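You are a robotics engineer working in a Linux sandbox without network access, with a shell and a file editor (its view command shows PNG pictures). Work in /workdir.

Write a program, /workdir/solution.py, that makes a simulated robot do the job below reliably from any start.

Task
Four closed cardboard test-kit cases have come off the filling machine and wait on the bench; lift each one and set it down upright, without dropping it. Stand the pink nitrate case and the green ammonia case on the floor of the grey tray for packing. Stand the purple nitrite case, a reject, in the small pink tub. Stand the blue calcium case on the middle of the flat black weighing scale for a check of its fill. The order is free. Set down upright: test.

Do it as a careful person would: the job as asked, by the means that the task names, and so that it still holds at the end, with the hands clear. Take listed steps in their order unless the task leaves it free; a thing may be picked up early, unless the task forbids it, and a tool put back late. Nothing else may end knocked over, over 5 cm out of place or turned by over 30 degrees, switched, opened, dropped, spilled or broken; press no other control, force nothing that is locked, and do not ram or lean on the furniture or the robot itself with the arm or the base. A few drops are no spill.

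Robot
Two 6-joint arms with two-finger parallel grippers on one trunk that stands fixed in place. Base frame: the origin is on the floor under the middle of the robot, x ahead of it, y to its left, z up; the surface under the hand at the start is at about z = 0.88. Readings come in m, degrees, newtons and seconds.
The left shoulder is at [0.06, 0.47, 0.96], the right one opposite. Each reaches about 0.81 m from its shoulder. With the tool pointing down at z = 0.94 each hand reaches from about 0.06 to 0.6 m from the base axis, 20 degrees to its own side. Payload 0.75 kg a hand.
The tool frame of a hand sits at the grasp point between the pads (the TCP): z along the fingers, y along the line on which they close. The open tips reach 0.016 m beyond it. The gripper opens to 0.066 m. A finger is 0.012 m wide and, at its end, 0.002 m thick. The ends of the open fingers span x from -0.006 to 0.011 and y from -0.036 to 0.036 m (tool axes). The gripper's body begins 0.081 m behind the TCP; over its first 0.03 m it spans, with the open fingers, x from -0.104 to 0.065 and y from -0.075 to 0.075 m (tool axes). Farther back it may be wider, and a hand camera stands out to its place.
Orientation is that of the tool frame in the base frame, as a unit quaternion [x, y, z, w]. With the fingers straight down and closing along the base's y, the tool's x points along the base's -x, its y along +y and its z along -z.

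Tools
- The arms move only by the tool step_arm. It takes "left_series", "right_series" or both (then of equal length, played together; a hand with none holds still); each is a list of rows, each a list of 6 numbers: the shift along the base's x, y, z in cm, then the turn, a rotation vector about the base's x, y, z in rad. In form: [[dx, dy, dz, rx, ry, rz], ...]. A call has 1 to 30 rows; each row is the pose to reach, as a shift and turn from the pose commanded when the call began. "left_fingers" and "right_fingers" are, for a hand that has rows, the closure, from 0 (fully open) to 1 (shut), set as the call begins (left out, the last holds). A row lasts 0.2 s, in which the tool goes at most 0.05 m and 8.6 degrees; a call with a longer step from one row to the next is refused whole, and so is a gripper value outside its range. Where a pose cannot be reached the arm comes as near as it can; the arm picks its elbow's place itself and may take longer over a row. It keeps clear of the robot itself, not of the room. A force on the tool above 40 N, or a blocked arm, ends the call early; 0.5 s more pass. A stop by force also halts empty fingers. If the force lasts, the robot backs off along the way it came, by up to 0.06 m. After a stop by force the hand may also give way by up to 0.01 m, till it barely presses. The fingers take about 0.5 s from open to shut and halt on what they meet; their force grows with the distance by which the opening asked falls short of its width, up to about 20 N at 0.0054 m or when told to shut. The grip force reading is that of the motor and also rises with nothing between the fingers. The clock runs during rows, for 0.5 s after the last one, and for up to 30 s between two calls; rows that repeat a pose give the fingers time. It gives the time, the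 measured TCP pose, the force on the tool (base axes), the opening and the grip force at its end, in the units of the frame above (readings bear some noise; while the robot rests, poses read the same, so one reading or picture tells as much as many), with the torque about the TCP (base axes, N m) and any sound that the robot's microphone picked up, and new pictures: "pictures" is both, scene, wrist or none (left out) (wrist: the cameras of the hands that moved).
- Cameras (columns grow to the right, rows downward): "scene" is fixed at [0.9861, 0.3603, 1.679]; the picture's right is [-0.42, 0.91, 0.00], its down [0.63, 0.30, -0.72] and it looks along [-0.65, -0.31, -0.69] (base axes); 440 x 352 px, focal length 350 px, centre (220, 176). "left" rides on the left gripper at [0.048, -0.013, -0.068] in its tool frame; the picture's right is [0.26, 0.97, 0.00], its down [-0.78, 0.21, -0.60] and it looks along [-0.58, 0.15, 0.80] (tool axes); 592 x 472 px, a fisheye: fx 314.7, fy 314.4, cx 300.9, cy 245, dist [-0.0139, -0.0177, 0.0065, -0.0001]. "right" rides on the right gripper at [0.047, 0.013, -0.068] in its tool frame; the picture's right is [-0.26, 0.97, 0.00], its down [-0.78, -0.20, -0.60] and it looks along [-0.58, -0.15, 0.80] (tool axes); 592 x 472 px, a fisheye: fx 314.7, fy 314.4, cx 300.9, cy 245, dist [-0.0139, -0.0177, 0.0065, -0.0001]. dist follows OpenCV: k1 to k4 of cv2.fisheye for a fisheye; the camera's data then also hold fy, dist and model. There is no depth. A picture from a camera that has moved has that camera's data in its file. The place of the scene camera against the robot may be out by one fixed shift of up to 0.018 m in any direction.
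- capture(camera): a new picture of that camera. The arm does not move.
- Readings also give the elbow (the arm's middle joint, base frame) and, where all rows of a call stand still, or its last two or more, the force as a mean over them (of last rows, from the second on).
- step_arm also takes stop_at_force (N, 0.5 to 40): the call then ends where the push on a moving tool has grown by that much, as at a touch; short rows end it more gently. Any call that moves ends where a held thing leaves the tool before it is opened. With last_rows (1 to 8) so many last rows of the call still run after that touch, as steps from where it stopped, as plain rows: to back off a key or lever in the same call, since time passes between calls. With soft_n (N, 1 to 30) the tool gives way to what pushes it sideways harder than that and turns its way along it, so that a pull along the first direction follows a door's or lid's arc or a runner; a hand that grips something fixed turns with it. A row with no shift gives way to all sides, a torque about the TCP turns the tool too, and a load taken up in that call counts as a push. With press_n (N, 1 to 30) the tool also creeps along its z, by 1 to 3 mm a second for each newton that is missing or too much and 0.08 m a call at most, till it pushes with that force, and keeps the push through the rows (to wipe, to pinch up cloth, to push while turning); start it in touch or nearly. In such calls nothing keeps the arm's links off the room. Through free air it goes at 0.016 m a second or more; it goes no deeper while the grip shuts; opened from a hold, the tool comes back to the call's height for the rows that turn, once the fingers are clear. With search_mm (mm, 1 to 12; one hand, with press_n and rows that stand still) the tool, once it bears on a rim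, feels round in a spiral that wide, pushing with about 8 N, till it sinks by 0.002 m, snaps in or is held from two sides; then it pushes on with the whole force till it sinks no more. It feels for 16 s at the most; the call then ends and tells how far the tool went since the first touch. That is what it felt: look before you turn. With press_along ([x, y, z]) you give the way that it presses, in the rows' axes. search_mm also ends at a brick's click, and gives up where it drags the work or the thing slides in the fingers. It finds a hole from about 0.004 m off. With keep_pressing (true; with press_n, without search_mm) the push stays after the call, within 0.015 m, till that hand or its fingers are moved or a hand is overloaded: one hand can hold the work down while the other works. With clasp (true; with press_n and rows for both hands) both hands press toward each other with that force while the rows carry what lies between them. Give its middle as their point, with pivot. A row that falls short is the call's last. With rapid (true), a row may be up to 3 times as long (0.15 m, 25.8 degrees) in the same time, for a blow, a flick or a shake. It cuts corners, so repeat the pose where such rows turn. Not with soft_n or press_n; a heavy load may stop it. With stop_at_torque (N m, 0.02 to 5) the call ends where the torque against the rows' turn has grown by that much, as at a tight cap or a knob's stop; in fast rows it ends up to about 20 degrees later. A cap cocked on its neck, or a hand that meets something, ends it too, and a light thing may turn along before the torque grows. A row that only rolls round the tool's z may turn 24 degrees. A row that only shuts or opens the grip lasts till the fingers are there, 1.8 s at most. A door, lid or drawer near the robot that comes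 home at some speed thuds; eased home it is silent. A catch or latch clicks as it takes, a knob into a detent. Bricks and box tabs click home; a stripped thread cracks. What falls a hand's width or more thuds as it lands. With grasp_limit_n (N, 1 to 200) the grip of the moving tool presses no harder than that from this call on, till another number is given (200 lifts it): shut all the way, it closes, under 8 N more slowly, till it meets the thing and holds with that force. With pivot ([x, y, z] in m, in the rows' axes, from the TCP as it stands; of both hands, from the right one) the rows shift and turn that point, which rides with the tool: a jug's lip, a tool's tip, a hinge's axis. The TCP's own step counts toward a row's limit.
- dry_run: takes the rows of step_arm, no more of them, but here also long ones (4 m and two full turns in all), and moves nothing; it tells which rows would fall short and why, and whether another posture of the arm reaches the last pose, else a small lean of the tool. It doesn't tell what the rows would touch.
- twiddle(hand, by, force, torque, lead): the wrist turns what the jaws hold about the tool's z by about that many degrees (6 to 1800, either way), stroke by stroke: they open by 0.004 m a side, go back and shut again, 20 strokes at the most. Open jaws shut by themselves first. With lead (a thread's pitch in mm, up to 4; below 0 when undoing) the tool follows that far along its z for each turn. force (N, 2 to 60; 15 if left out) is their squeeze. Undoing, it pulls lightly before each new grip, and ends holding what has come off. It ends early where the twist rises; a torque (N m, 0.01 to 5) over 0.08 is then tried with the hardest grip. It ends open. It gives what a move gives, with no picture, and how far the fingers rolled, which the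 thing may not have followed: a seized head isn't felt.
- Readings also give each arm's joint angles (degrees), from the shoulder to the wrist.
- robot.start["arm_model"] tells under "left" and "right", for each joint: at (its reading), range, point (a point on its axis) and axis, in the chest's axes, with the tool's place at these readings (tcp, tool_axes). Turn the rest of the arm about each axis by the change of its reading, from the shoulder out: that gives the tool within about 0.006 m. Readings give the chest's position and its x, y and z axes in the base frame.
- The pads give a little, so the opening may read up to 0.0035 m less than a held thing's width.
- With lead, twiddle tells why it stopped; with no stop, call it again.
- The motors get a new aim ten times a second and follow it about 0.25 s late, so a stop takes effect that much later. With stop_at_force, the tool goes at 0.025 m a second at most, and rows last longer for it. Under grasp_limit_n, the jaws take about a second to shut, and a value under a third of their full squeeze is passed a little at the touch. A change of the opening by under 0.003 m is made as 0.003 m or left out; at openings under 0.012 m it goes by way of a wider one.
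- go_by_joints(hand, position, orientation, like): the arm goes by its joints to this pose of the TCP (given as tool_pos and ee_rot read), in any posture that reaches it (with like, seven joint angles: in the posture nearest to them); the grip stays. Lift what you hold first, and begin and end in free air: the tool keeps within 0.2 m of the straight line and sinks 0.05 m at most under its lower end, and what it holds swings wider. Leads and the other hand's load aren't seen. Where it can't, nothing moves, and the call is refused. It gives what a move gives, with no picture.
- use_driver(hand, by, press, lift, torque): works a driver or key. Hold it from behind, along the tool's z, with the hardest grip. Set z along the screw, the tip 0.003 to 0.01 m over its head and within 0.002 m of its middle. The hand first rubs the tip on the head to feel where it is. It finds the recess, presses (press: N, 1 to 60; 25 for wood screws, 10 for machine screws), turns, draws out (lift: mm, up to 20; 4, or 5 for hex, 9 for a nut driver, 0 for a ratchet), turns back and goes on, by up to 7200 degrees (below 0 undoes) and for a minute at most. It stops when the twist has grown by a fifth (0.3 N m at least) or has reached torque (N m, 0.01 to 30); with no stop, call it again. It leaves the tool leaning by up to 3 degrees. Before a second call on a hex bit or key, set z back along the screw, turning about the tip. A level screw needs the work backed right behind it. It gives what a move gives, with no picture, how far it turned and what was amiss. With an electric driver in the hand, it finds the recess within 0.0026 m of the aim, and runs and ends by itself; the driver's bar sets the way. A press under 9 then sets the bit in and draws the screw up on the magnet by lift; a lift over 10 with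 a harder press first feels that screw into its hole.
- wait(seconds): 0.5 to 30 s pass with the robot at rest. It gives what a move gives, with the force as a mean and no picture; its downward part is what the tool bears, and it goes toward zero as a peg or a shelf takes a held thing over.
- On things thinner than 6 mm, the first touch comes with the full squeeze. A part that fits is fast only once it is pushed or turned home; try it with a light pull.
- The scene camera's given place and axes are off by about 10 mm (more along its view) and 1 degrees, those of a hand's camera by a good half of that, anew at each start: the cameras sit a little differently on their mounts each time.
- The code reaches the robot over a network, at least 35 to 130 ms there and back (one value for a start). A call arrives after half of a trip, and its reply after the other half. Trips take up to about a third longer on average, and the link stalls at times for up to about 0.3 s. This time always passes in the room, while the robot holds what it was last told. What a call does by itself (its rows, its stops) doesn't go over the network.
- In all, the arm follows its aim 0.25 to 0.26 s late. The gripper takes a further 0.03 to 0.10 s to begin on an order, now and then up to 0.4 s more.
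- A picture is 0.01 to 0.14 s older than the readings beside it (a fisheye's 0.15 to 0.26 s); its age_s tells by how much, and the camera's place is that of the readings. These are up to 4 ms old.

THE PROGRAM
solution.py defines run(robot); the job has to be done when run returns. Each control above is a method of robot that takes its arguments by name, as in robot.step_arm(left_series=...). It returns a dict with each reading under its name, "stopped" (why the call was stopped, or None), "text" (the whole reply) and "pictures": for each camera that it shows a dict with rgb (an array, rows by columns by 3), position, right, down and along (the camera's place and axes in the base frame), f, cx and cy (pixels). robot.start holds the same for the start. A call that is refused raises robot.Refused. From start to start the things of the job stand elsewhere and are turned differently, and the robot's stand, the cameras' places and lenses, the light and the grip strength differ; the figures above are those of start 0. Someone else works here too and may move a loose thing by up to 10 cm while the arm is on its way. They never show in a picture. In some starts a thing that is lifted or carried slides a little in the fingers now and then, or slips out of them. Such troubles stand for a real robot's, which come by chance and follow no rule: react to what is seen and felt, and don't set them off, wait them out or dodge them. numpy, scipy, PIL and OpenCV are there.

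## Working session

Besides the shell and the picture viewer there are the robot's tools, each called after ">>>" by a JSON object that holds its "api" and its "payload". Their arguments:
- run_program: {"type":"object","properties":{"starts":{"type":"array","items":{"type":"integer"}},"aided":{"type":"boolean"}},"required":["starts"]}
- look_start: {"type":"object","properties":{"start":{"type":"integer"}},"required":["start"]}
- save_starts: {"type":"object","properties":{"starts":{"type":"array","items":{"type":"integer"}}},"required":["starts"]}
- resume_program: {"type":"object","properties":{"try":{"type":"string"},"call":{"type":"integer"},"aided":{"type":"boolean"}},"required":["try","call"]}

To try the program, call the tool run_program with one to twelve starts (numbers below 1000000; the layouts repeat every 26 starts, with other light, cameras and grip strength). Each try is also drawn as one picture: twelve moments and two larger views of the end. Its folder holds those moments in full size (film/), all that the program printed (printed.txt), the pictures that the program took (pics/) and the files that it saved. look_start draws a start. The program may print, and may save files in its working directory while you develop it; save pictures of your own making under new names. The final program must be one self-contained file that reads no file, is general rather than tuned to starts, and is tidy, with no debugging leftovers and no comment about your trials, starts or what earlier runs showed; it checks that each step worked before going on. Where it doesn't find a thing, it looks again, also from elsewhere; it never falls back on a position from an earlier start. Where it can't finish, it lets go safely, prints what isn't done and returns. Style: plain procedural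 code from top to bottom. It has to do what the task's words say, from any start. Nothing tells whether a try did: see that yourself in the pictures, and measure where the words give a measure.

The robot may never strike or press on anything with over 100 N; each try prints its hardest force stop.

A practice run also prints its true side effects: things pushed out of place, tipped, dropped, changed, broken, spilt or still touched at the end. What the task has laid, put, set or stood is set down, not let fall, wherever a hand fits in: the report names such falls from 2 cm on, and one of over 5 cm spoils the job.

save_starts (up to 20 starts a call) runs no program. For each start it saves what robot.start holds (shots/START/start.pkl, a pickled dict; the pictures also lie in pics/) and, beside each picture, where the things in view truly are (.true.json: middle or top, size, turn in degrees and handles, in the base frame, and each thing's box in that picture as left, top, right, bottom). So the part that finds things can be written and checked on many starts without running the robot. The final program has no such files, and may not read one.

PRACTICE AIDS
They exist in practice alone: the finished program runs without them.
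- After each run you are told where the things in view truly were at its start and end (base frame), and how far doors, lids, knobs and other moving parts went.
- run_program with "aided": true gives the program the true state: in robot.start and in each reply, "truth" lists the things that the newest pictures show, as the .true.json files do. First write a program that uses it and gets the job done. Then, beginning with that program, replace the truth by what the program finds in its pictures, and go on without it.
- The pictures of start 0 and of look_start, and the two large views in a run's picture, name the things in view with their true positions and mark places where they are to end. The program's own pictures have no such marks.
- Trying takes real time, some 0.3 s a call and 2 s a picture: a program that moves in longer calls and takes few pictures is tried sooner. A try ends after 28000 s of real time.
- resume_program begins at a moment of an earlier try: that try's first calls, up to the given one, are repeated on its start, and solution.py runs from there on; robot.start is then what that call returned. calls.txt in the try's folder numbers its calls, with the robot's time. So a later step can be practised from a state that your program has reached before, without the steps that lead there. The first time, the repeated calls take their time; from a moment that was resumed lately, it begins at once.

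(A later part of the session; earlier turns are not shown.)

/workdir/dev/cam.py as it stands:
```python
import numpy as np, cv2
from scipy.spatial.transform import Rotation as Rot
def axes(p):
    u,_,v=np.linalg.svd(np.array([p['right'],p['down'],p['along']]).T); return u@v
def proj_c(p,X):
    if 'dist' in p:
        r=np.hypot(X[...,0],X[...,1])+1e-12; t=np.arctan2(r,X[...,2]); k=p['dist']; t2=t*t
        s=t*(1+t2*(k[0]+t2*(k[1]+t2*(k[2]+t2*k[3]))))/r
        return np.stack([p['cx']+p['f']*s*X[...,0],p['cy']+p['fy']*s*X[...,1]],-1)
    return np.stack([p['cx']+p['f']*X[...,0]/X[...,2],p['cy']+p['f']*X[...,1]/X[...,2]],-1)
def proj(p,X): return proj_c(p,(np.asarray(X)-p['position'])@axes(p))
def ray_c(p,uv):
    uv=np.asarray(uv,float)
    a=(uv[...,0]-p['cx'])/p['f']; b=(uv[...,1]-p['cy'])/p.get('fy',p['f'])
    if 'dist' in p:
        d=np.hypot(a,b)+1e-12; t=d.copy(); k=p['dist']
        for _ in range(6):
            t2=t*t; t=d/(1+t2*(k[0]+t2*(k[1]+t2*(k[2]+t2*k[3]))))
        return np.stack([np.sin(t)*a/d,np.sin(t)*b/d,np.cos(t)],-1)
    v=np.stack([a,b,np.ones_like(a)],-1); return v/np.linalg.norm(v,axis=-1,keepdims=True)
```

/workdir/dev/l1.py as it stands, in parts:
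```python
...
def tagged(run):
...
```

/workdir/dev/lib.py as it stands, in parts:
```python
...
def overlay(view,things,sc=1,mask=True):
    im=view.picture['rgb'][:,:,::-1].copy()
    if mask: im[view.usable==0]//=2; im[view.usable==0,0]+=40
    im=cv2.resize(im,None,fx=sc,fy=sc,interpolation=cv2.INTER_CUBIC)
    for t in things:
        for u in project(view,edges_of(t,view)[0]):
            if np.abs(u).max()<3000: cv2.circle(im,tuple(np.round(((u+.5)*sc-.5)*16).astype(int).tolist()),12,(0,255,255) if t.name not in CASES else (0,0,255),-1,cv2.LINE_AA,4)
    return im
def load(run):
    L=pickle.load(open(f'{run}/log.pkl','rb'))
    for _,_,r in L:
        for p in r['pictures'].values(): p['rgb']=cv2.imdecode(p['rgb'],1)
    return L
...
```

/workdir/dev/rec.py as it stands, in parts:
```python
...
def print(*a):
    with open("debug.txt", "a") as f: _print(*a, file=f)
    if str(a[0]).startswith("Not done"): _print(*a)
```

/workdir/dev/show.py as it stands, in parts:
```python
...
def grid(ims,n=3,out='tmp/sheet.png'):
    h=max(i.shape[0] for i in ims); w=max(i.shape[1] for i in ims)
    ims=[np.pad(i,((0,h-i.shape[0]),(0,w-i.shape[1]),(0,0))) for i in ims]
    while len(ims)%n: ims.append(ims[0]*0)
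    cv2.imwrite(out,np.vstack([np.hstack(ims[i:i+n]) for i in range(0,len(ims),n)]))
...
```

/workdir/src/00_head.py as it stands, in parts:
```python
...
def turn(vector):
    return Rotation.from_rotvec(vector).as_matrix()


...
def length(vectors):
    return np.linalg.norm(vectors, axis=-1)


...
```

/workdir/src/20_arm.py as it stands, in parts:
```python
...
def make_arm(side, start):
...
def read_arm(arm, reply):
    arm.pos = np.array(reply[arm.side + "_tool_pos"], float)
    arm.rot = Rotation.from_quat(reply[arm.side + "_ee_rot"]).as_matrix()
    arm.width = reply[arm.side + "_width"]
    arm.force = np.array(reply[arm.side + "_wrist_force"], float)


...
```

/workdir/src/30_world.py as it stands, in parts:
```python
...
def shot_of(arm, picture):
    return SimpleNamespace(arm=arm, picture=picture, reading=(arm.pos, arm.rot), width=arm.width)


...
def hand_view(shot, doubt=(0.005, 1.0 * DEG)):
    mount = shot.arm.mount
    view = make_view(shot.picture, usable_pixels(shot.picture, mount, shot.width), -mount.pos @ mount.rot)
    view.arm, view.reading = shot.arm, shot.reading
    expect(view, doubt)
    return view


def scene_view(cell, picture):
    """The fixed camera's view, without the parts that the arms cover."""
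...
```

```bash
cd /workdir && cat src/40_plan.py src/50_act.py dev/rec.py
```

```text
# ---------------------------------------------------------------- choosing grips and spots
#
# A grip is [lean, depth, shift]: the hand's lean against the case, and how far the pads
# sit under its top and ahead of its middle.

# Balls (x, y, z, radius in the tool frame) that cover a finger, from its inner face, and the hand.
FINGER_BALLS = np.array([[0.005, 0.0, 0.012, 0.005], [0.004, 0.001, 0.0, 0.008],
                         [-0.004, 0.007, -0.02, 0.009], [0.010, 0.007, -0.02, 0.009],
                         [-0.007, 0.012, -0.033, 0.010], [0.016, 0.012, -0.033, 0.010],
                         [-0.011, 0.016, -0.046, 0.012], [0.021, 0.016, -0.046, 0.012],
                         [-0.015, 0.022, -0.062, 0.014], [0.018, 0.022, -0.062, 0.014]])
HAND_BALLS = np.array([[x, y, -0.086, 0.019] for x in (-0.013, 0.013) for y in np.linspace(-0.06, 0.06, 5)]
                      + [[0.052, y, -0.08, 0.02] for y in (-0.01, 0.01)]
                      + [[x, 0.0, -0.125, 0.035] for x in (-0.085, -0.05, 0.0)] + [[0.0, 0.0, -0.16, 0.038]])
GRIPS = np.array([[lean * DEG, depth, shift] for lean in range(0, 75, 5)
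                  for depth in (0.014, 0.02, 0.028) for shift in (-0.022, 0.0, 0.022)])


def obstacles_for(cell, name):
    """All other things; the drill's head stands for the whole drill."""
    drill = cell.things["drill"]
    whole = SimpleNamespace(name="drill", pos=drill.pos * [1, 1, 0] + BENCH * UP, rot=drill.rot, shape=DRILL_BOUNDS)
    return [whole] + [thing for thing in cell.things.values() if thing.name not in (name, "drill")]


def hand_room(arm, places, obstacles, width=OPEN_WIDTH):
    """The least distance of hand and forearm from the obstacles."""
    pos, rot = true_pose(places)
    pose = posture(arm, pos, rot)
    finger = FINGER_BALLS + [0, width / 2, 0, 0]
    balls = np.vstack([finger, finger * [1, -1, 1, 1], HAND_BALLS])
    centres = np.concatenate([pos[..., None, :] + balls[:, :3] @ np.swapaxes(rot, -1, -2),
                              np.linspace(pose.wrist, pose.elbow, 5, axis=-2)], -2)
    radii = np.r_[balls[:, 3], np.full(5, 0.04)]
    return np.min([(distance_to(thing, centres) - radii).min(-1) for thing in obstacles], 0)


def case_room(spots, obstacles):
    """The least distance from the obstacles of a case that stands at these spots (x, y, z, heading)."""
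    rim = rim_of(SHAPES[CASES[0]])
    x, y = np.linspace(rim, np.roll(rim, -1, 0), 4, endpoint=False).reshape(-1, 2).T
    c, s = np.cos(spots[..., 3:]), np.sin(spots[..., 3:])
    points = spots[..., None, :3] + np.stack([c * x - s * y, s * x + c * y, 0 * c * x], -1)
    return np.min([distance_to(thing, points).min(-1) for thing in obstacles], 0)


def place_at(spots, grips):
    """The hand's places for a case that stands at these spots and is held with these grips."""
    x, y, z, heading = np.moveaxis(spots, -1, 0)
    lean, depth, shift = np.moveaxis(grips, -1, 0)
    return np.stack(np.broadcast_arrays(x + shift * np.cos(heading), y + shift * np.sin(heading),
                                        z + CASE_SIZE[2] - depth, heading, lean), -1)


def lifted(places, rise):
    return places + [0, 0, rise, 0, 0]


def drawn_back(places, rise=0.065):
    """Places from which the open hand comes in along its fingers, or goes out to."""
    back = rise * np.tan(np.clip(places[..., 4], 0, 45 * DEG))
    return places + np.stack([-back * np.cos(places[..., 3]), -back * np.sin(places[..., 3]), rise + 0 * back, 0 * back, 0 * back], -1)


def strain(room, comfort):
    """A cost that is one where there is just that much room, and endless where there is hardly any."""
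    return np.where(room > comfort / 4, (comfort / np.maximum(room, 1e-6)) ** 2, np.inf)


def visit_cost(arm, places, obstacles, rise):
    """How hard it is to come to these places with the open hand, and to lift a case from them by rise."""
    out = drawn_back(places)
    margin = np.minimum.reduce([ease(arm, places), ease(arm, out), ease(arm, lifted(places, rise)) + 0.004])
    cost = 0.5 * strain(margin, 0.008)
    able = np.isfinite(cost)
    cost[able] += strain(np.minimum(hand_room(arm, places[able], obstacles),
                                    hand_room(arm, (2 * places + out)[able] / 3, obstacles)), 0.014)
    return cost


def grip_cost(grips):
    lean, depth, shift = grips.T
    return ((lean - 20 * DEG) / (45 * DEG)) ** 2 + ((0.028 - depth) / 0.012) ** 2 + (shift / 0.025) ** 2


def middle_of(goal):
    """The middle of a container, or of the scale's pan, which ends short of the display on the far side."""
    ahead = goal.rot[:2, 0] * np.sign(goal.rot[0, 0])
    return goal.pos[:2] - (PAN_OFFSET * ahead if goal.name == "scale" else 0)


def goal_spots(cell, name):
    """Spots where the case may end, and their costs. In the tray each case keeps to one half."""
    goal = cell.things[GOALS[name]]
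    offsets = {"tray": [(u, v) for u in (-0.075, -0.06, 0.06, 0.075) for v in (-0.02, 0.0, 0.02)]}.get(goal.name, [(0.0, 0.0)])
    points = middle_of(goal) + np.array(offsets) @ goal.rot[:2, :2].T
    spots = np.array([[*point, FLOORS[goal.name], yaw_of(goal) + angle * DEG] for point in points for angle in range(0, 360, 10)])
    others = [thing for thing in obstacles_for(cell, name) if thing.name != "scale"]
    return spots, strain(case_room(spots, others), 0.02)


def put_costs(cell, arm, name, grips, spots, spot_costs):
    """For each grip and spot, the cost of standing the case there."""
    useful = np.isfinite(spot_costs) & (np.abs(wrap(spots[:, 3] - bearing(arm, spots))) < 115 * DEG)
    rise = 0.02 if spots[0, 2] > FLOORS["tray"] else 0.11
    costs = np.full((len(grips), len(spots)), np.inf)
    costs[:, useful] = spot_costs[useful] + visit_cost(arm, place_at(spots[useful], grips[:, None]), obstacles_for(cell, name), rise)
    return costs


def pick_costs(cell, arm, name, spots):
    """For each grip and spot, the cost of taking the case from there."""
    return grip_cost(GRIPS)[:, None] + visit_cost(arm, place_at(spots, GRIPS[:, None]), obstacles_for(cell, name), 0.11)


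def direct_plan(cell, arm, name):
    """The easiest way for this arm to take the case straight to its goal."""
    case = cell.things[name]
    starts = np.array([[*case.pos, yaw_of(case) + flip] for flip in (0, np.pi)])
    picks = pick_costs(cell, arm, name, starts)
    able = np.isfinite(picks).any(1)
    if not able.any():
        return None
    spots, spot_costs = goal_spots(cell, name)
    puts = put_costs(cell, arm, name, GRIPS[able], spots, spot_costs)
    costs = picks[able].min(1) + puts.min(1)
    best = costs.argmin()
    return SimpleNamespace(name=name, arm=arm, cost=costs[best], grip=GRIPS[able][best],
                           start=starts[picks[able][best].argmin()], end=spots[puts[best].argmin()])


# ---------------------------------------------------------------- doing the job

# Places of the left hand for looking over the bench; it waits at the last. The right hand's are mirrored.
LOOKS = np.array([(0.37, 0.33, 1.17, -25, 0), (0.42, 0.13, 1.16, -42, 28), (0.27, 0.14, 1.17, -65, 5),
                  (0.22, 0.22, 1.18, 15, 0), (0.24, 0.36, 1.19, -12, 0)]) * [1, 1, 1, DEG, DEG]


def go_together(cell, arms, place):
    follow(cell, [(arm, route(arm, place_of(arm), place * [1, arm.sign, 1, arm.sign, 1], TRAVEL_HEIGHT)) for arm in arms])


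def park(cell, arms):
    away = [arm for arm in arms if length(place_of(arm)[:3] - LOOKS[-1, :3] * [1, arm.sign, 1]) > 0.05]
    if away:
        go_together(cell, away, LOOKS[-1])


def survey(cell):
    """Look the bench over with both hands, and map it."""
    shots = [shot_of(arm, cell.robot.start["pictures"][arm.side]) for arm in cell.arms]
    for place in LOOKS:
        go_together(cell, cell.arms, place)
        reply = step(cell, left_series=[[0.0] * 6], right_series=[[0.0] * 6], pictures="wrist")
        shots += [shot_of(arm, reply["pictures"][arm.side]) for arm in cell.arms]
    for arm in cell.arms:
        arm.mount = fit_mount([shot.picture for shot in shots if shot.arm is arm], arm.mount)
    map_bench(cell, scene_view(cell, cell.robot.capture(camera="scene")["pictures"]["scene"]), shots)


def holding(arm):
    return abs(arm.width - CASE_SIZE[1]) < 0.006


def close_in(cell, plan):
    """Bring the open fingers round the case, guided by the hand's camera. False if it isn't as expected."""
    arm, name = plan.arm, plan.name
    grasp = place_at(plan.start, plan.grip)
    go(cell, arm, drawn_back(grasp))
    for rise, pictures in ((0.065, "both"), (0.042, "wrist")):
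        settle(cell, arm, drawn_back(grasp, rise), 0.003)
        note(cell, arm, "pre", plan)  # DEV
        views = look(cell, [arm], pictures)
        moved = review(cell, views)
        case, others = cell.things[name], list(cell.things.values())
        share, count = agreement(views[0], case, others)
        print("  close in", round(share, 2), count, moved)  # DEV
        if moved or share < 0.55 or count < 30:
            return False
        learn_offsets(arm, views[:1])
        (pos, rot), (seen_pos, seen_rot) = hand_pose(arm), seen_pose(views[0])
        grasp = place_at(np.r_[case.pos, plan.start[3] + wrap(yaw_of(case) - plan.start[3], np.pi)], plan.grip)
        grasp[:3] = pos + rot @ seen_rot.T @ (grasp[:3] - seen_pos)
        grasp[3] += turn_of(rot @ seen_rot.T)[2]
    settle(cell, arm, drawn_back(grasp, 0.042))
    return settle(cell, arm, grasp) < 0.008


def take(cell, plan):
    """Grip the case and lift it a little; gives the grip, or None."""
    arm = plan.arm
    set_fingers(cell, arm, 1.0)
    print("  closed", arm.width)  # DEV
    if not holding(arm):
        return None
    nudge(cell, arm, 0.03 * UP)
    note(cell, arm, "lifted", plan)  # DEV
    grip, sure = measure_grip(look(cell, [arm], "wrist")[0], plan.name, plan.grip)
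    return (grip if sure else plan.grip) if holding(arm) else None


def carry(cell, plan, grip):
    """Bring the case over its spot, checking the grip and the goal there; gives the spot and the grip, or None."""
    arm, name, spot = plan.arm, plan.name, plan.end
    for _ in range(4):
        start, end = place_of(arm), place_at(spot, grip)
        top = raised_to(arm, start, CARRY_HEIGHT, start[2])
        follow(cell, [(arm, [start, top])], 0.02)
        if not holding(arm):
            return None
        settle(cell, arm, top, 0.008)
        hover = raised_to(arm, end, CARRY_HEIGHT if spot[2] < FLOORS["scale"] else end[2] + 0.045, end[2] + 0.025)
        go(cell, arm, hover, CARRY_HEIGHT, 0.022)
        if not holding(arm):
            return None
        settle(cell, arm, hover, 0.005)
        note(cell, arm, "hover", plan)  # DEV
        views = look(cell, sorted(cell.arms, key=lambda other: other is not arm))
        if not holding(arm):
            return None
        measured, sure = measure_grip(views[0], name, grip)
        grip = measured if sure else grip
        cell.things[name] = held_case(arm, name, grip)
        moved = review(cell, views, name)
        spots, spot_costs = goal_spots(cell, name)
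        costs = put_costs(cell, arm, name, grip[None], spots, spot_costs)[0]
        costs += (length(spots[:, :2] - spot[:2]) / 0.05) ** 2 + (wrap(spots[:, 3] - spot[3]) / (30 * DEG)) ** 2
        last, spot = spot, spots[costs.argmin()]
        print("  hover", moved, round(costs.min(), 1), spot)  # DEV
        if length(spot[:2] - last[:2]) < 0.015 and abs(wrap(spot[3] - last[3])) < 12 * DEG:
            return spot, grip
    return None


def set_down(cell, plan, spot, grip):
    """Lower the case in shrinking steps till the hand lags behind them, which shows that it stands."""
    arm = plan.arm
    end = place_at(spot, grip)
    settle(cell, arm, np.r_[end[:2], place_of(arm)[2], end[3:]], 0.003)
    lag, checked = 0.0, False
    for _ in range(24):
        gap = place_of(arm)[2] - end[2]
        if gap < 0.025 and not checked:
            note(cell, arm, "low", plan)  # DEV
            measured, checked = measure_grip(look(cell, [arm], "wrist")[0], plan.name, grip)
            grip, checked = measured if checked else grip, True
            end = place_at(spot, grip)
            continue
        if lag > 0.007 and gap < 0.01 or gap < -0.012 or lag > 0.02 or not holding(arm):
            break
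        drop, before = np.clip(0.5 * gap, 0.005, 0.05), arm.pos[2]
        pos, rot = reading_for(arm, lifted(end, gap))
        steer = 1.0 if gap > 0.008 else 0.0
        nudge(cell, arm, steer * (pos - arm.pos) - drop * UP, steer * turn_of(rot @ arm.rot.T))
        short = drop - (before - arm.pos[2])
        lag = lag + short if short > 0.3 * drop else 0.0
        print(f"   down gap {1000 * (place_of(arm)[2] - end[2]):.1f} lag {1000 * lag:.1f} f {arm.force[2]}")  # DEV
    cell.things[plan.name] = make_thing(plan.name, spot[0], spot[1], spot[3], spot[2])
    return holding(arm)


def let_go(cell, arm):
    """Open the hand and draw it out along its fingers."""
    set_fingers(cell, arm, 0.0)
    here = place_of(arm)
    if here[2] < BENCH + 0.16:
        follow(cell, [(arm, [here, drawn_back(here)])], 0.012)


def in_place(cell, name):
    case, goal = cell.things[name], cell.things[GOALS[name]]
    if goal.name == "scale":
        return length(case.pos[:2] - middle_of(goal)) < 0.02
    return beside(goal, case.pos)[0] < -0.02


def run(robot):
    picture = robot.start["pictures"]["scene"]
    cell = SimpleNamespace(robot=robot, arms=[make_arm(side, robot.start) for side in ("left", "right")],
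                           scene=SimpleNamespace(pos=picture["position"], rot=camera_axes(picture), doubt=(0.015, DEG)))
    survey(cell)
    for _ in range(10):
        plans = [direct_plan(cell, arm, name) for name in CASES if not in_place(cell, name) for arm in cell.arms]
        plans = [plan for plan in plans if plan and np.isfinite(plan.cost)]
        if not plans:
            break
        plan = min(plans, key=lambda plan: plan.cost - 2 * (plan.name == "calcium"))
        print(plan.name, plan.arm.side, round(plan.cost, 1), plan.grip, plan.start, plan.end)  # DEV
        park(cell, [arm for arm in cell.arms if arm is not plan.arm])
        grip = take(cell, plan) if close_in(cell, plan) else None
        over = None if grip is None else carry(cell, plan, grip)
        done = over is not None and set_down(cell, plan, *over)
        let_go(cell, plan.arm)
        note(cell, plan.arm, "back" if done else "failed", plan)  # DEV
        review(cell, look(cell, [plan.arm]))
        if not done:
            print("  FAILED", plan.arm.width)  # DEV
            park(cell, cell.arms)
            note(cell, plan.arm, "again", plan)  # DEV
            review(cell, look(cell, cell.arms))
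    park(cell, cell.arms)
    for name in CASES:
        if not in_place(cell, name):
            print(f"Not done: the {name} case does not stand at its place ({GOALS[name]}).")


# ---- development recorder
import pickle, time
np.set_printoptions(suppress=True, precision=3, linewidth=170)
class Recorder:
    def __init__(self, robot):
        self.robot, self.start, self.Refused, self.log = robot, robot.start, robot.Refused, [('start', {}, robot.start)]
    def __getattr__(self, name):
        def call(**kw):
            r = getattr(self.robot, name)(**kw)
            self.log.append((name, kw, {k: v for k, v in r.items()}))
            return r
        return call
_run = run
def run(robot):
    rec = Recorder(robot)
    try:
        _run(rec)
    finally:
        for _, _, r in rec.log:
            r['pictures'] = {c: dict(p, rgb=cv2.imencode('.webp', p['rgb'], [cv2.IMWRITE_WEBP_QUALITY, 101])[1]) for c, p in r.get('pictures', {}).items()}
        pickle.dump(rec.log, open('log.pkl', 'wb'))
def note(cell, arm, tag, plan):
    cell.robot.log.append(("tag", dict(tag=tag, side=arm.side, things=pickle.loads(pickle.dumps(cell.things)), offsets=arm.offsets.copy(), mount=arm.mount, scene=cell.scene,
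        arms={a.side: (a.offsets.copy(), a.mount) for a in cell.arms}, plan=plan and dict(name=plan.name, grip=plan.grip, start=plan.start, end=plan.end)), {}))
_print = print
def print(*a):
    with open("debug.txt", "a") as f: _print(*a, file=f)
    if str(a[0]).startswith("Not done"): _print(*a)
```

```bash
cd /workdir && cat runs/006_start9/debug.txt | head -80; cat dev/lib.py dev/l1.py dev/l6.py dev/p1.py; ls runs
```

```text
nitrate right 0.5 [0.349 0.028 0.   ] [ 0.319 -0.289  0.88   5.509] [ 0.392 -0.069  0.883  6.253]
   review scale 28 62.0 -> 43 58.0 [ 0.006  0.    -0.   ]
  close in 0.99 158 []
  close in 0.92 168 []
  closed 0.0444
   grip [19.9 29.1  1.8  0.2 -0.2] 0.88 127
   grip [20.3 29.   1.7  0.3  0.4] 0.87 126
  hover [] 0.4 [ 0.391 -0.068  0.883  6.255]
   down gap 75.9 lag 0.0 f 6.8
   down gap 37.1 lag 0.0 f 2.3
   down gap 29.5 lag 10.8 f 4.2
   down gap 20.9 lag 17.1 f 0.5
   grip [20.1 29.3  1.8  0.3  0.3] 0.85 127
   down gap 11.5 lag 0.0 f -3.4
   down gap 7.7 lag 1.9 f 0.0
   down gap 4.1 lag 0.0 f 5.8
   down gap 2.4 lag 3.3 f 15.0
   down gap 2.2 lag 8.1 f 16.9
calcium right 1.6 [1.134 0.028 0.   ] [ 0.449 -0.244  0.88   0.302] [0.627 0.    0.898 1.053]
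  close in 0.94 106 []
   review scale 26 67.0 -> 36 72.0 [ 0.026 -0.    -0.   ]
  close in 0.98 123 ['scale']
   review scale 56 106.0 -> 61 110.0 [-0.026  0.    -0.   ]
  FAILED 0.0659
   review scale 38 86.0 -> 51 87.0 [-0.026  0.    -0.   ]
calcium right 1.6 [1.134 0.028 0.   ] [ 0.449 -0.244  0.88   0.306] [0.627 0.    0.898 1.045]
  close in 0.97 108 []
   review scale 26 68.0 -> 33 74.0 [ 0.022  0.006 -0.   ]
  close in 1.0 122 []
  closed 0.0444
   grip [65.5 29.7 -0.1  0.5 -0. ] 1.0 40
   grip [65.4 29.7  0.1  0.2 -0.3] 1.0 40
  hover [] 0.3 [ 0.626 -0.     0.898  1.048]
   down gap 23.3 lag 0.0 f 3.7
   grip [65.6 29.6  0.1  0.2 -0.3] 1.0 40
   down gap 14.6 lag 0.0 f 4.9
   down gap 9.5 lag 2.3 f 4.1
   down gap 4.2 lag 0.0 f 4.2
   down gap 1.2 lag 2.1 f 5.9
   down gap 0.7 lag 6.6 f 7.6
   down gap 0.5 lag 11.4 f 10.4
nitrite left 0.7 [0.349 0.028 0.   ] [0.305 0.383 0.88  5.4  ] [0.463 0.258 0.883 4.678]
  close in 0.95 152 []
   review scale 3 15.0 -> 23 38.0 [ 0.092 -0.071 -0.   ]
  close in 0.94 171 ['scale']
   review scale 27 73.0 -> 48 76.0 [-0.091  0.07  -0.   ]
  FAILED 0.0659
nitrite left 0.7 [0.349 0.028 0.   ] [0.306 0.384 0.88  5.393] [0.463 0.257 0.883 4.676]
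  close in 0.95 155 []
   review scale 4 15.0 -> 23 40.0 [ 0.091 -0.071 -0.   ]
  close in 0.93 170 ['scale']
   review scale 25 76.0 -> 47 76.0 [-0.09  0.07 -0.  ]
  FAILED 0.0659
nitrite left 0.7 [0.349 0.028 0.   ] [0.306 0.383 0.88  5.393] [0.463 0.257 0.883 4.678]
  close in 0.91 156 []
   review scale 3 15.0 -> 23 38.0 [ 0.093 -0.074 -0.   ]
  close in 0.93 171 ['scale']
   review scale 27 75.0 -> 50 76.0 [-0.093  0.073 -0.   ]
  FAILED 0.0659
nitrite left 0.7 [0.349 0.028 0.   ] [0.305 0.383 0.88  5.391] [0.463 0.257 0.883 4.677]
  close in 0.94 155 []
   review scale 4 15.0 -> 23 38.0 [ 0.088 -0.067 -0.   ]
  close in 0.93 169 ['scale']
   review scale 27 75.0 -> 52 77.0 [-0.088  0.066 -0.   ]
  FAILED 0.0659
nitrite left 0.7 [0.349 0.028 0.   ] [0.305 0.383 0.88  5.392] [0.463 0.257 0.883 4.671]
  close in 0.93 155 []
   review scale 3 15.0 -> 22 39.0 [ 0.093 -0.071 -0.   ]
  close in 0.92 171 ['scale']
   review scale 30 76.0 -> 48 76.0 [-0.092  0.07  -0.   ]
  FAILED 0.0659
nitrite left 0.7 [0.349 0.028 0.   ] [0.305 0.383 0.88  5.392] [0.463 0.257 0.883 4.675]
  close in 0.92 155 []
   review scale 2 15.0 -> 23 39.0 [ 0.095 -0.072 -0.   ]
  close in 0.93 170 ['scale']
   review scale 29 78.0 -> 50 77.0 [-0.095  0.071 -0.   ]
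  FAILED 0.0659
nitrite left 0.7 [0.349 0.028 0.   ] [0.305 0.383 0.88  5.392] [0.463 0.257 0.883 4.677]
  close in 0.9 156 []
   review scale 2 15.0 -> 20 38.0 [ 0.089 -0.068 -0.   ]
import sys,glob,pickle,json,time
import numpy as np
np.set_printoptions(suppress=True,precision=3,linewidth=170)
for f in sorted(glob.glob('/workdir/src/*.py')): exec(compile(open(f).read(),f,'exec'))
import show
from show import grid
NAMES={'nitrate test kit':'nitrate','ammonia test kit':'ammonia','nitrite test kit':'nitrite','calcium test kit':'calcium','grey tray':'tray','pink tub':'tub','bench scale':'scale','drill driver':'drill'}
def true_things(T):
    if isinstance(T,int): T=show.truth(T).values()
    out={}
    for o in T:
        if o['name'] in NAMES and 'centre' in o:
            n=NAMES[o['name']]
            out[n]=make_thing(n,*o['centre'][:2],(o['yaw']+(90 if n in('scale','drill') else 0))*DEG, o['centre'][2]-0.06 if n in CASES else None)
    return out
def nominal_mount(c):
    s=1 if c=='left' else -1
    return SimpleNamespace(pos=np.array([0.0475,-0.013*s,-0.068]),rot=camera_axes(dict(right=[0.256*s,0.967,0],down=[-0.776,0.205*s,-0.596],along=[-0.576,0.153*s,0.803])))
def overlay(view,things,sc=1,mask=True):
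    im=view.picture['rgb'][:,:,::-1].copy()
    if mask: im[view.usable==0]//=2; im[view.usable==0,0]+=40
    im=cv2.resize(im,None,fx=sc,fy=sc,interpolation=cv2.INTER_CUBIC)
    for t in things:
        for u in project(view,edges_of(t,view)[0]):
            if np.abs(u).max()<3000: cv2.circle(im,tuple(np.round(((u+.5)*sc-.5)*16).astype(int).tolist()),12,(0,255,255) if t.name not in CASES else (0,0,255),-1,cv2.LINE_AA,4)
    return im
def load(run):
    L=pickle.load(open(f'{run}/log.pkl','rb'))
    for _,_,r in L:
        for p in r['pictures'].values(): p['rgb']=cv2.imdecode(p['rgb'],1)
    return L
def start_of(run): return int(run.rstrip('/').split('start')[-1])
from lib import *
def loadt(run):
    L=pickle.load(open(f'{run}/log.pkl','rb'))
    for _,_,r in L:
        for p in r.get('pictures',{}).values(): p['rgb']=cv2.imdecode(p['rgb'],1)
    return L
def tagged(run):
    L=loadt(run); st=L[0][2]
    cell=SimpleNamespace(arms=[make_arm(s,st) for s in('left','right')])
    for i,(n,kw,r) in enumerate(L):
        if n=='tag':
            r=L[i+1][2]
            for a in cell.arms: read_arm(a,r)
            arm=[a for a in cell.arms if a.side==kw['side']][0]
            arm.offsets,arm.mount,cell.scene,cell.things=kw['offsets'],kw['mount'],kw['scene'],kw['things']
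            yield kw['tag'],kw['plan'],cell,arm,r
if __name__=='__main__':
    ims=[]
    for tag,plan,cell,arm,r in tagged(sys.argv[1]):
        if plan['name']==sys.argv[2]:
            v=hand_view(shot_of(arm,r['pictures'][arm.side]))
            T=true_things(r['truth'])
            o=[o for o in r['truth'] if o['name'].startswith(plan['name'])]
            print(tag,place_of(arm),o and (o[0]['centre'],o[0]['yaw'],o[0]['tilt']))
            im=overlay(v,cell.things.values()); cv2.putText(im,tag,(10,30),0,1,(255,255,255),2); ims.append(im)
    grid(ims,3)
from lib import *
L=pickle.load(open(sys.argv[1]+'/log.pkl','rb')); side=sys.argv[2]
a=make_arm(side,L[0][2]); cp,cr=a.pos.copy(),a.rot.copy()
for i,(n,kw,r) in enumerate(L):
    if n=='tag' and kw['side']==side: print('   ',kw['tag'],kw['plan']['name'])
    if side+'_series' in kw:
        rows=np.array(kw[side+'_series']); row=rows[-1]
        cp=cp+row[:3]/100; cr=turn(row[3:])@cr; p0=a.pos; read_arm(a,r)
        if np.abs(rows).max()>0 or side+'_fingers' in kw: print(len(rows),'cmd',(row[:3]*10).round(),'last',((rows[-1]-rows[max(-len(rows),-4)])[:3]*10).round(),'got',((a.pos-p0)*1e3).round(),'off',((a.pos-cp)*1e3).round(),(turn_of(a.rot@cr.T)/DEG).round(1),a.force,r['stopped'] or '')
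from lib import *
def cell_for(s):
    st=pickle.load(open(f'shots/{s}/start.pkl','rb'))
    cell=SimpleNamespace(arms=[make_arm(a,st) for a in('left','right')],things=true_things(s))
    if 'drill' not in cell.things: cell.things['drill']=make_thing('drill',cell.things['scale'].pos[0]-.012,cell.things['scale'].pos[1]+.294,75*DEG)
    return cell
if __name__=='__main__':
  for s in range(26):
    cell=cell_for(s); t0=time.time()
    if len(cell.things)<8: print(s,'missing',set(SHAPES)-set(cell.things)); continue
    todo=list(CASES); out=[]
    while todo:
        plans=[p for n in todo for a in cell.arms for p in [direct_plan(cell,a,n)] if p]
        if not plans: out.append('NONE '+str(todo)); break
        p=min(plans,key=lambda p:p.cost); todo.remove(p.name)
        out.append(f"{p.name[:7]}/{p.arm.side[0]} {p.cost:.1f} [{p.grip[0]/DEG:.0f},{p.grip[1]*1e3:.0f},{p.grip[2]*1e3:.0f}] sw{wrap(p.start[3]-bearing(p.arm,p.start))/DEG:.0f}>{wrap(p.end[3]-bearing(p.arm,p.end))/DEG:.0f}")
        cell.things[p.name]=make_thing(p.name,p.end[0],p.end[1],p.end[3],p.end[2])
    print(s,' | '.join(out),f'{time.time()-t0:.0f}s')
003_start0
004_start14
004_start17
004_start20
004_start31
004_start35
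004_start4
004_start6
004_start8
005_start0
005_start1
005_start2
006_start2
006_start3
006_start4
006_start5
006_start7
006_start9
```

```bash
cd /workdir && cat > dev/l8.py <<'EOF'
from l1 import *
ims=[]
want=[int(a) for a in sys.argv[2:]]
for i,(tag,plan,cell,arm,r) in enumerate(tagged(sys.argv[1])):
    if not want: print(i,tag,plan and plan['name'],list(r['pictures']))
    if i in want:
        vs=[hand_view(shot_of(a,r['pictures'][a.side])) for a in cell.arms if a.side in r['pictures']]
        if 'scene' in r['pictures']: vs.append(scene_view(cell,r['pictures']['scene']))
        for v in vs:
            im=overlay(v,cell.things.values(),1 if hasattr(v,'arm') else 592/440); cv2.putText(im,f'{i} {tag}',(10,30),0,1,(255,255,255),2); ims.append(cv2.resize(im,(592,472)))
if ims: grid(ims,3)
EOF
cd dev && python3 l8.py ../runs/006_start9 | head -30; cat show.py
```

```text
0 pre nitrate ['scene', 'right']
1 pre nitrate ['right']
2 lifted nitrate ['right']
3 hover nitrate ['scene', 'right', 'left']
4 low nitrate ['right']
5 back nitrate ['scene', 'right']
6 pre calcium ['scene', 'right']
7 pre calcium ['right']
8 failed calcium ['scene', 'right']
9 again calcium ['scene', 'right', 'left']
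10 pre calcium ['scene', 'right']
11 pre calcium ['right']
12 lifted calcium ['right']
13 hover calcium ['scene', 'right', 'left']
14 low calcium ['right']
15 back calcium ['scene', 'right']
16 pre nitrite ['scene', 'left']
17 pre nitrite ['left']
18 failed nitrite ['scene', 'left']
19 again nitrite ['scene', 'right', 'left']
20 pre nitrite ['scene', 'left']
21 pre nitrite ['left']
22 failed nitrite ['scene', 'left']
23 again nitrite ['scene', 'right', 'left']
24 pre nitrite ['scene', 'left']
25 pre nitrite ['left']
26 failed nitrite ['scene', 'left']
27 again nitrite ['scene', 'right', 'left']
28 pre nitrite ['scene', 'left']
29 pre nitrite ['left']
import pickle,sys,numpy as np,cv2
def grid(ims,n=3,out='tmp/sheet.png'):
    h=max(i.shape[0] for i in ims); w=max(i.shape[1] for i in ims)
    ims=[np.pad(i,((0,h-i.shape[0]),(0,w-i.shape[1]),(0,0))) for i in ims]
    while len(ims)%n: ims.append(ims[0]*0)
    cv2.imwrite(out,np.vstack([np.hstack(ims[i:i+n]) for i in range(0,len(ims),n)]))
from cam import *
import json
def Rz(a): return Rot.from_rotvec([0,0,a]).as_matrix()
def box_edges(size):
    s=np.array(size)/2; E=[]
    for ax in range(3):
        for a in(-1,1):
            for b in(-1,1):
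                v=np.zeros((12,3)); v[:,ax]=np.linspace(-1,1,12); v[:,(ax+1)%3]=a; v[:,(ax+2)%3]=b; E.append(v*s)
    return E
def truth(s):
    T={}
    for c in('scene','left','right'):
        for o in json.load(open(f'shots/{s%26}/pics/000_{c}.true.json'))['things']:
            if 'size' in o and 'centre' in o: T[o['name']]=o
            if o['name']=='bench scale pan' : T['bench scale']={'name':'bench scale','centre':[o['top'][0]+0.018,o['top'][1],0.889],'size':[.17,.22,.018],'yaw':90.}
    return T
def draw(im,p,pts,col=(0,255,255),sc=1):
    uv=(proj(p,pts)+0.5)*sc-0.5
    if np.abs(uv).max()<5000: cv2.polylines(im,[np.round(uv*16).astype(np.int32)],False,col,1,cv2.LINE_AA,4)
def draw_truth(im,p,T,sc=1):
    for n,o in T.items():
        if any(k in n for k in('kit','tray','tub','scale')):
            for e in box_edges(o['size']): draw(im,p,e@Rz(np.radians(o['yaw'])).T+o['centre'],sc=sc)
```

```bash
cd /workdir && mkdir -p dev/tmp tmp && PYTHONPATH=dev python3 dev/l8.py runs/006_start9 0 7 16 17 && ls tmp/sheet.png
```

```text
Traceback (most recent call last):
  File "/workdir/dev/l8.py", line 1, in <module>
    from l1 import *
  File "/workdir/dev/l1.py", line 1, in <module>
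    from lib import *
  File "/workdir/dev/lib.py", line 4, in <module>
    for f in sorted(glob.glob('/workdir/src/*.py')): exec(compile(open(f).read(),f,'exec'))
                                                     ~~~~^^^^^^^^^^^^^^^^^^^^^^^^^^^^^^^^^^
  File "/workdir/src/00_head.py", line 7, in <module>
    import cv2
ModuleNotFoundError: No module named 'cv2'
```

View /workdir/tmp/sheet.png

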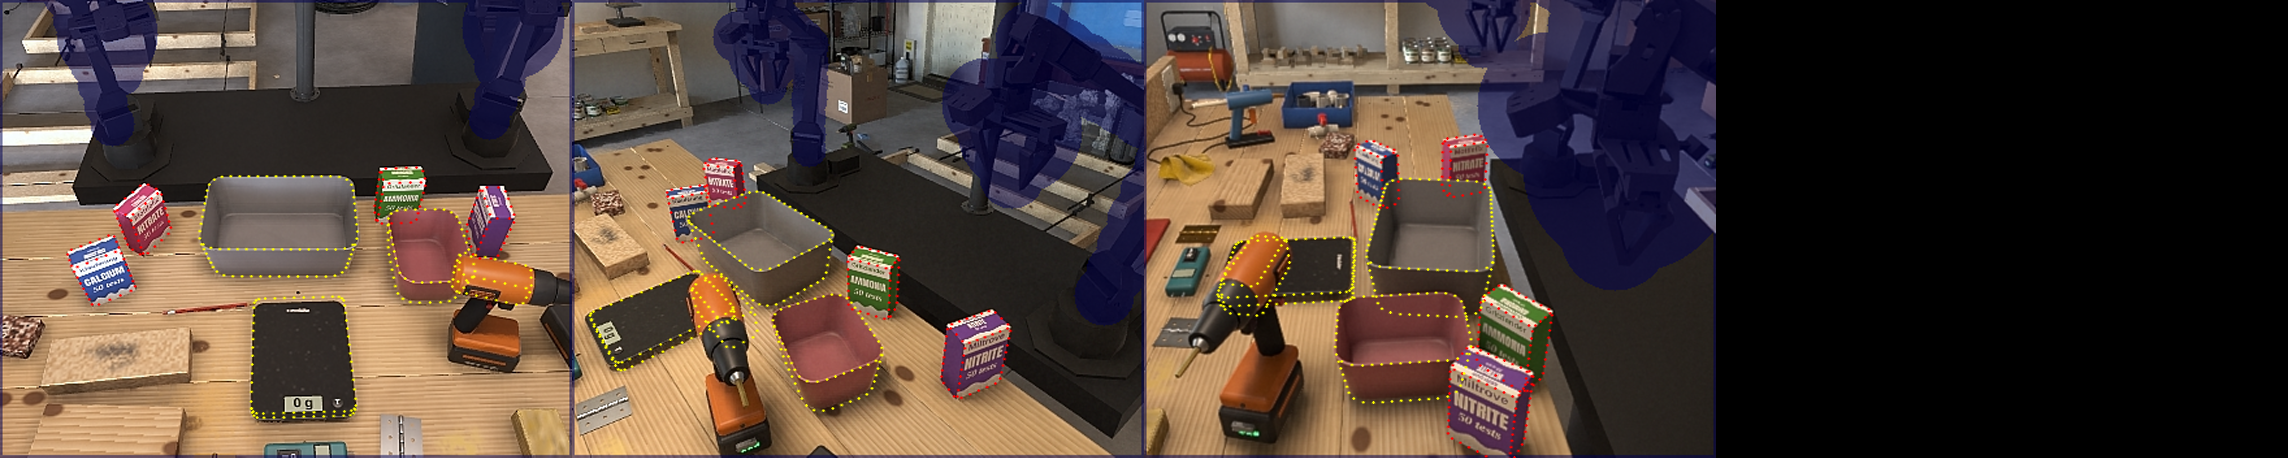

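```bash
cd /workdir && python3 dev/l8.py runs/006_start9 0 7 16 17 && ls -la tmp/sheet.png
```

```text
-rw-r--r-- 1 agent agent 2609402 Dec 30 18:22 tmp/sheet.png
```

View /workdir/tmp/sheet.png

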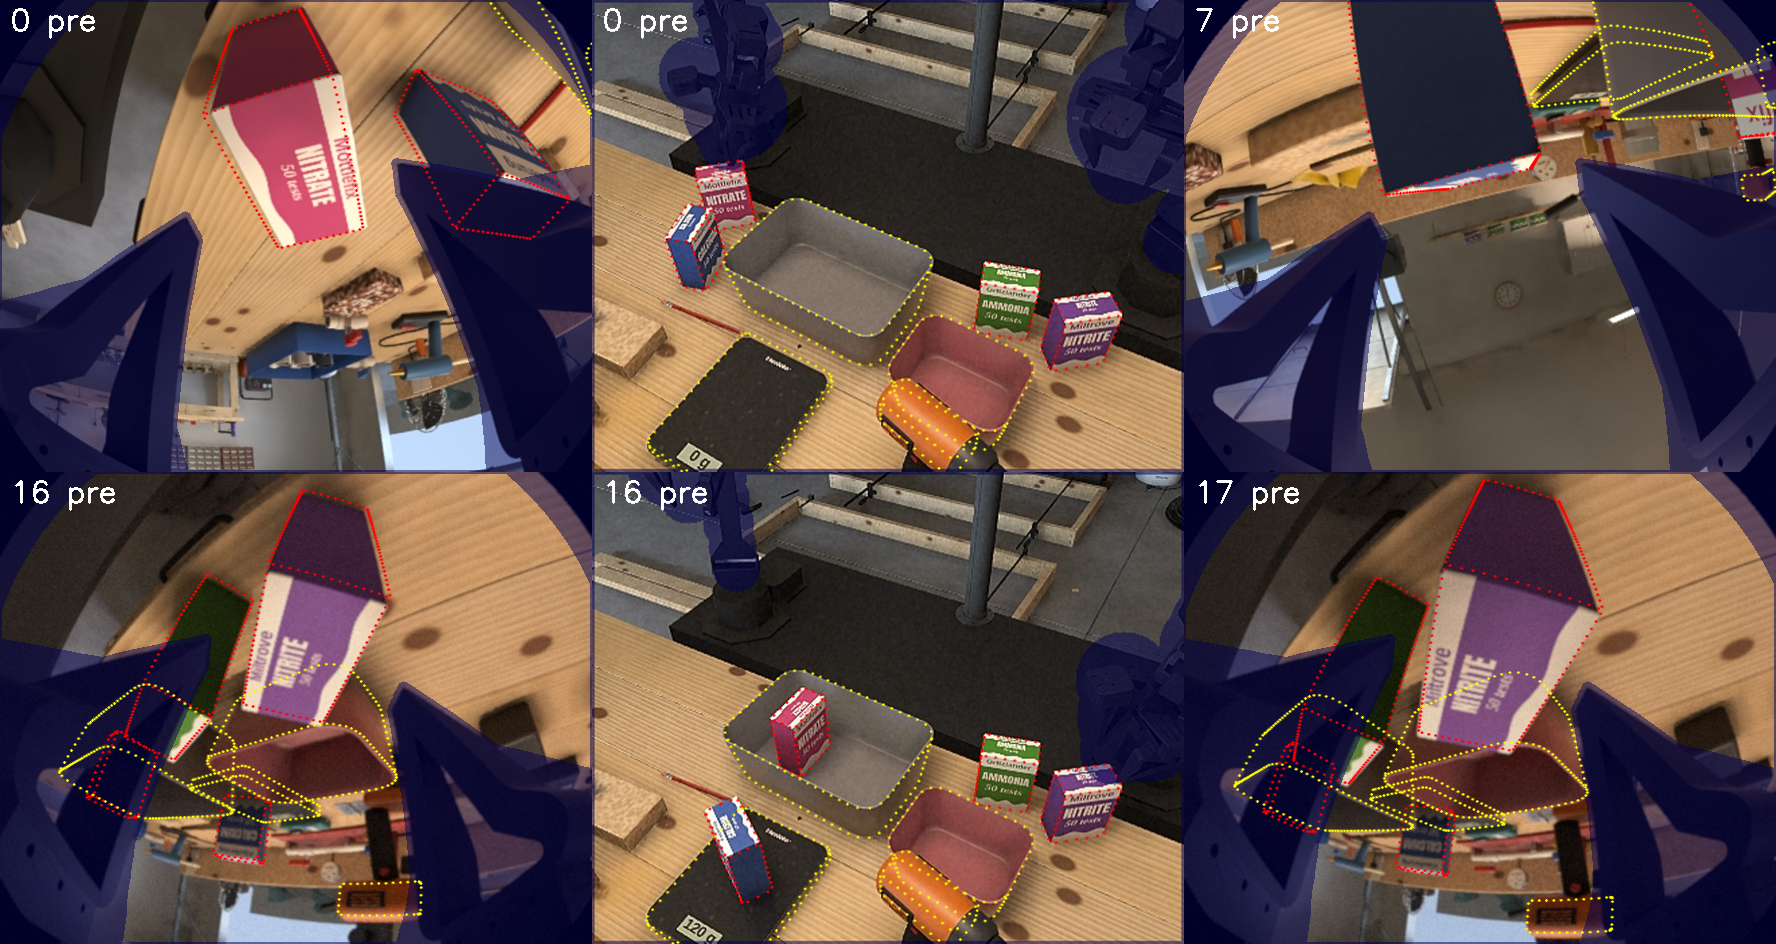

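```bash
cd /workdir && cat > dev/l6.py <<'EOF'
from lib import *
L=pickle.load(open(sys.argv[1]+'/log.pkl','rb')); side=sys.argv[2]; only=sys.argv[3] if len(sys.argv)>3 else None
a=make_arm(side,L[0][2]); cp,cr=a.pos.copy(),a.rot.copy(); cur=None; buf=[]
for i,(n,kw,r) in enumerate(L):
    if n=='tag' and kw['side']==side:
        cur=kw['plan'] and kw['plan']['name']
        if only in(None,cur): print('   ',kw['tag'],cur)
    if side+'_series' in kw:
        rows=np.array(kw[side+'_series']); row=rows[-1]
        cp=cp+row[:3]/100; cr=turn(row[3:])@cr; p0=a.pos; read_arm(a,r)
        st=a.upper+a.fore-length(a.pos-a.hand*a.rot[:,2]-a.shoulder)
        if (np.abs(rows).max()>0 or side+'_fingers' in kw) and only in (None,cur): print(len(rows),'cmd',(row[:3]*10).round(),'got',((a.pos-p0)*1e3).round(),'off',((a.pos-cp)*1e3).round(),'z %.3f slack %.0f'%(a.pos[2],st*1e3),a.force,(r['stopped'] or '')[:30], [k[:30] for k in r if 'reach' in k])
        if r['stopped']: cp,cr=a.pos.copy(),a.rot.copy()
EOF
grep -n "calcium" runs/006_start4/debug.txt; python3 dev/l6.py runs/006_start4 right calcium; python3 dev/l6.py runs/006_start4 left calcium
```

```text
46:calcium right 9.0 [1.134 0.014 0.   ] [ 0.491 -0.165  0.88   5.462] [0.623 0.051 0.898 0.704]
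    pre calcium
5 cmd [ 15. -17. -19.] got [ 15. -17. -17.] off [-1.  3. -7.] z 1.042 slack 36 [14.  29.1  3.2]  []
    pre calcium
2 cmd [ 0.  0. -3.] got [ 0. -0. -0.] off [-1.  3. -5.] z 1.042 slack 37 [13.1 23.7  3. ]  []
2 cmd [ 0.  0. -2.] got [-0. -0.  0.] off [-1.  3. -2.] z 1.042 slack 37 [ 7.8 15.5  1. ]  []
2 cmd [ 0.  1. -2.] got [-0. -0.  1.] off [-1.  2.  1.] z 1.043 slack 37 [-2.7 -6.1 -3.5]  []
9 cmd [ 30. -29. -45.] got [ 29. -29. -48.] off [-2.  2. -2.] z 0.995 slack 58 [10.8 19.5  0. ]  []
2 cmd [ 1. -0.  3.] got [ 1. -1. -1.] off [-1.  1. -6.] z 0.994 slack 57 [ 5.9  9.8 -2.8]  []
2 cmd [-0.  1.  4.] got [0. 1. 1.] off [-1.  0. -8.] z 0.995 slack 59 [14.8 23.8 -1.7]  []
4 cmd [0. 0. 0.] got [-0. -0.  0.] off [-1. -0. -8.] z 0.995 slack 59 [12.6 18.9 -0.3]  []
5 cmd [ 0.  0. 30.] got [ 1.  2. 24.] off [  0.   2. -14.] z 1.019 slack 51 [-1.4 -4.5 -9.9]  []
    lifted calcium
10 cmd [ -2.  -2. 122.] got [ -0.  -1. 142.] off [2. 2. 7.] z 1.162 slack 2 [-14.2 -21.9 -11.3]  []
4 cmd [ -1.  -1. -20.] got [ -0.   2. -37.] off [ 3.  5. -9.] z 1.125 slack 11 [20.1 29.4  7.8]  []
4 cmd [-1. -3. 16.] got [-2. -2. 14.] off [  3.   5. -11.] z 1.139 slack 11 [12.3 18.7  2.7]  []
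30 cmd [ 128.  208. -101.] got [122. 202. -90.] off [-3. -1. -1.] z 1.049 slack 3 [-24.1 -23.4  -8.3]  []
2 cmd [  7.   8. -16.] got [ 10.   6. -22.] off [-0. -3. -7.] z 1.027 slack 3 [12.1 10.4  3.7]  []
2 cmd [-3.  2.  6.] got [-2.  3. -0.] off [  1.  -2. -14.] z 1.026 slack 1 [11.9 13.7  2.5]  []
2 cmd [-1. -1.  6.] got [-1. -1.  6.] off [  1.  -2. -13.] z 1.033 slack 1 [-11.9 -12.4  -5.9]  []
    hover calcium
3 cmd [ -0.  -0. -13.] got [  1.   1. -24.] off [  2.   0. -25.] z 1.009 slack 6 [27.2 28.4  3. ]  []
    low calcium
2 cmd [ 0.  0. -5.] got [-1. -0. -0.] off [  1.  -0. -20.] z 1.009 slack 8 [20.6 21.7  6.8] stopped in row 2 (right hand): []
2 cmd [ 0.  0. -5.] got [ 0.  0. -0.] off [0. 0. 5.] z 1.009 slack 9 [22.4 24.   8.2]  []
4 cmd [0. 0. 0.] got [ 0. -0.  0.] off [0. 0. 5.] z 1.009 slack 9 [8.9 7.2 2.2]  []
11 cmd [-50. -42.  65.] got [ -5.  -5. -12.] off [ 45.  37. -72.] z 0.997 slack 14 [-24.1 -26.   -4.3] stopped in row 4 (right hand): []
    back calcium
26 cmd [-365. -412.  199.] got [-360. -408.  209.] off [6. 4. 9.] z 1.206 slack 109 [3.4 3.5 0.2]  []
```

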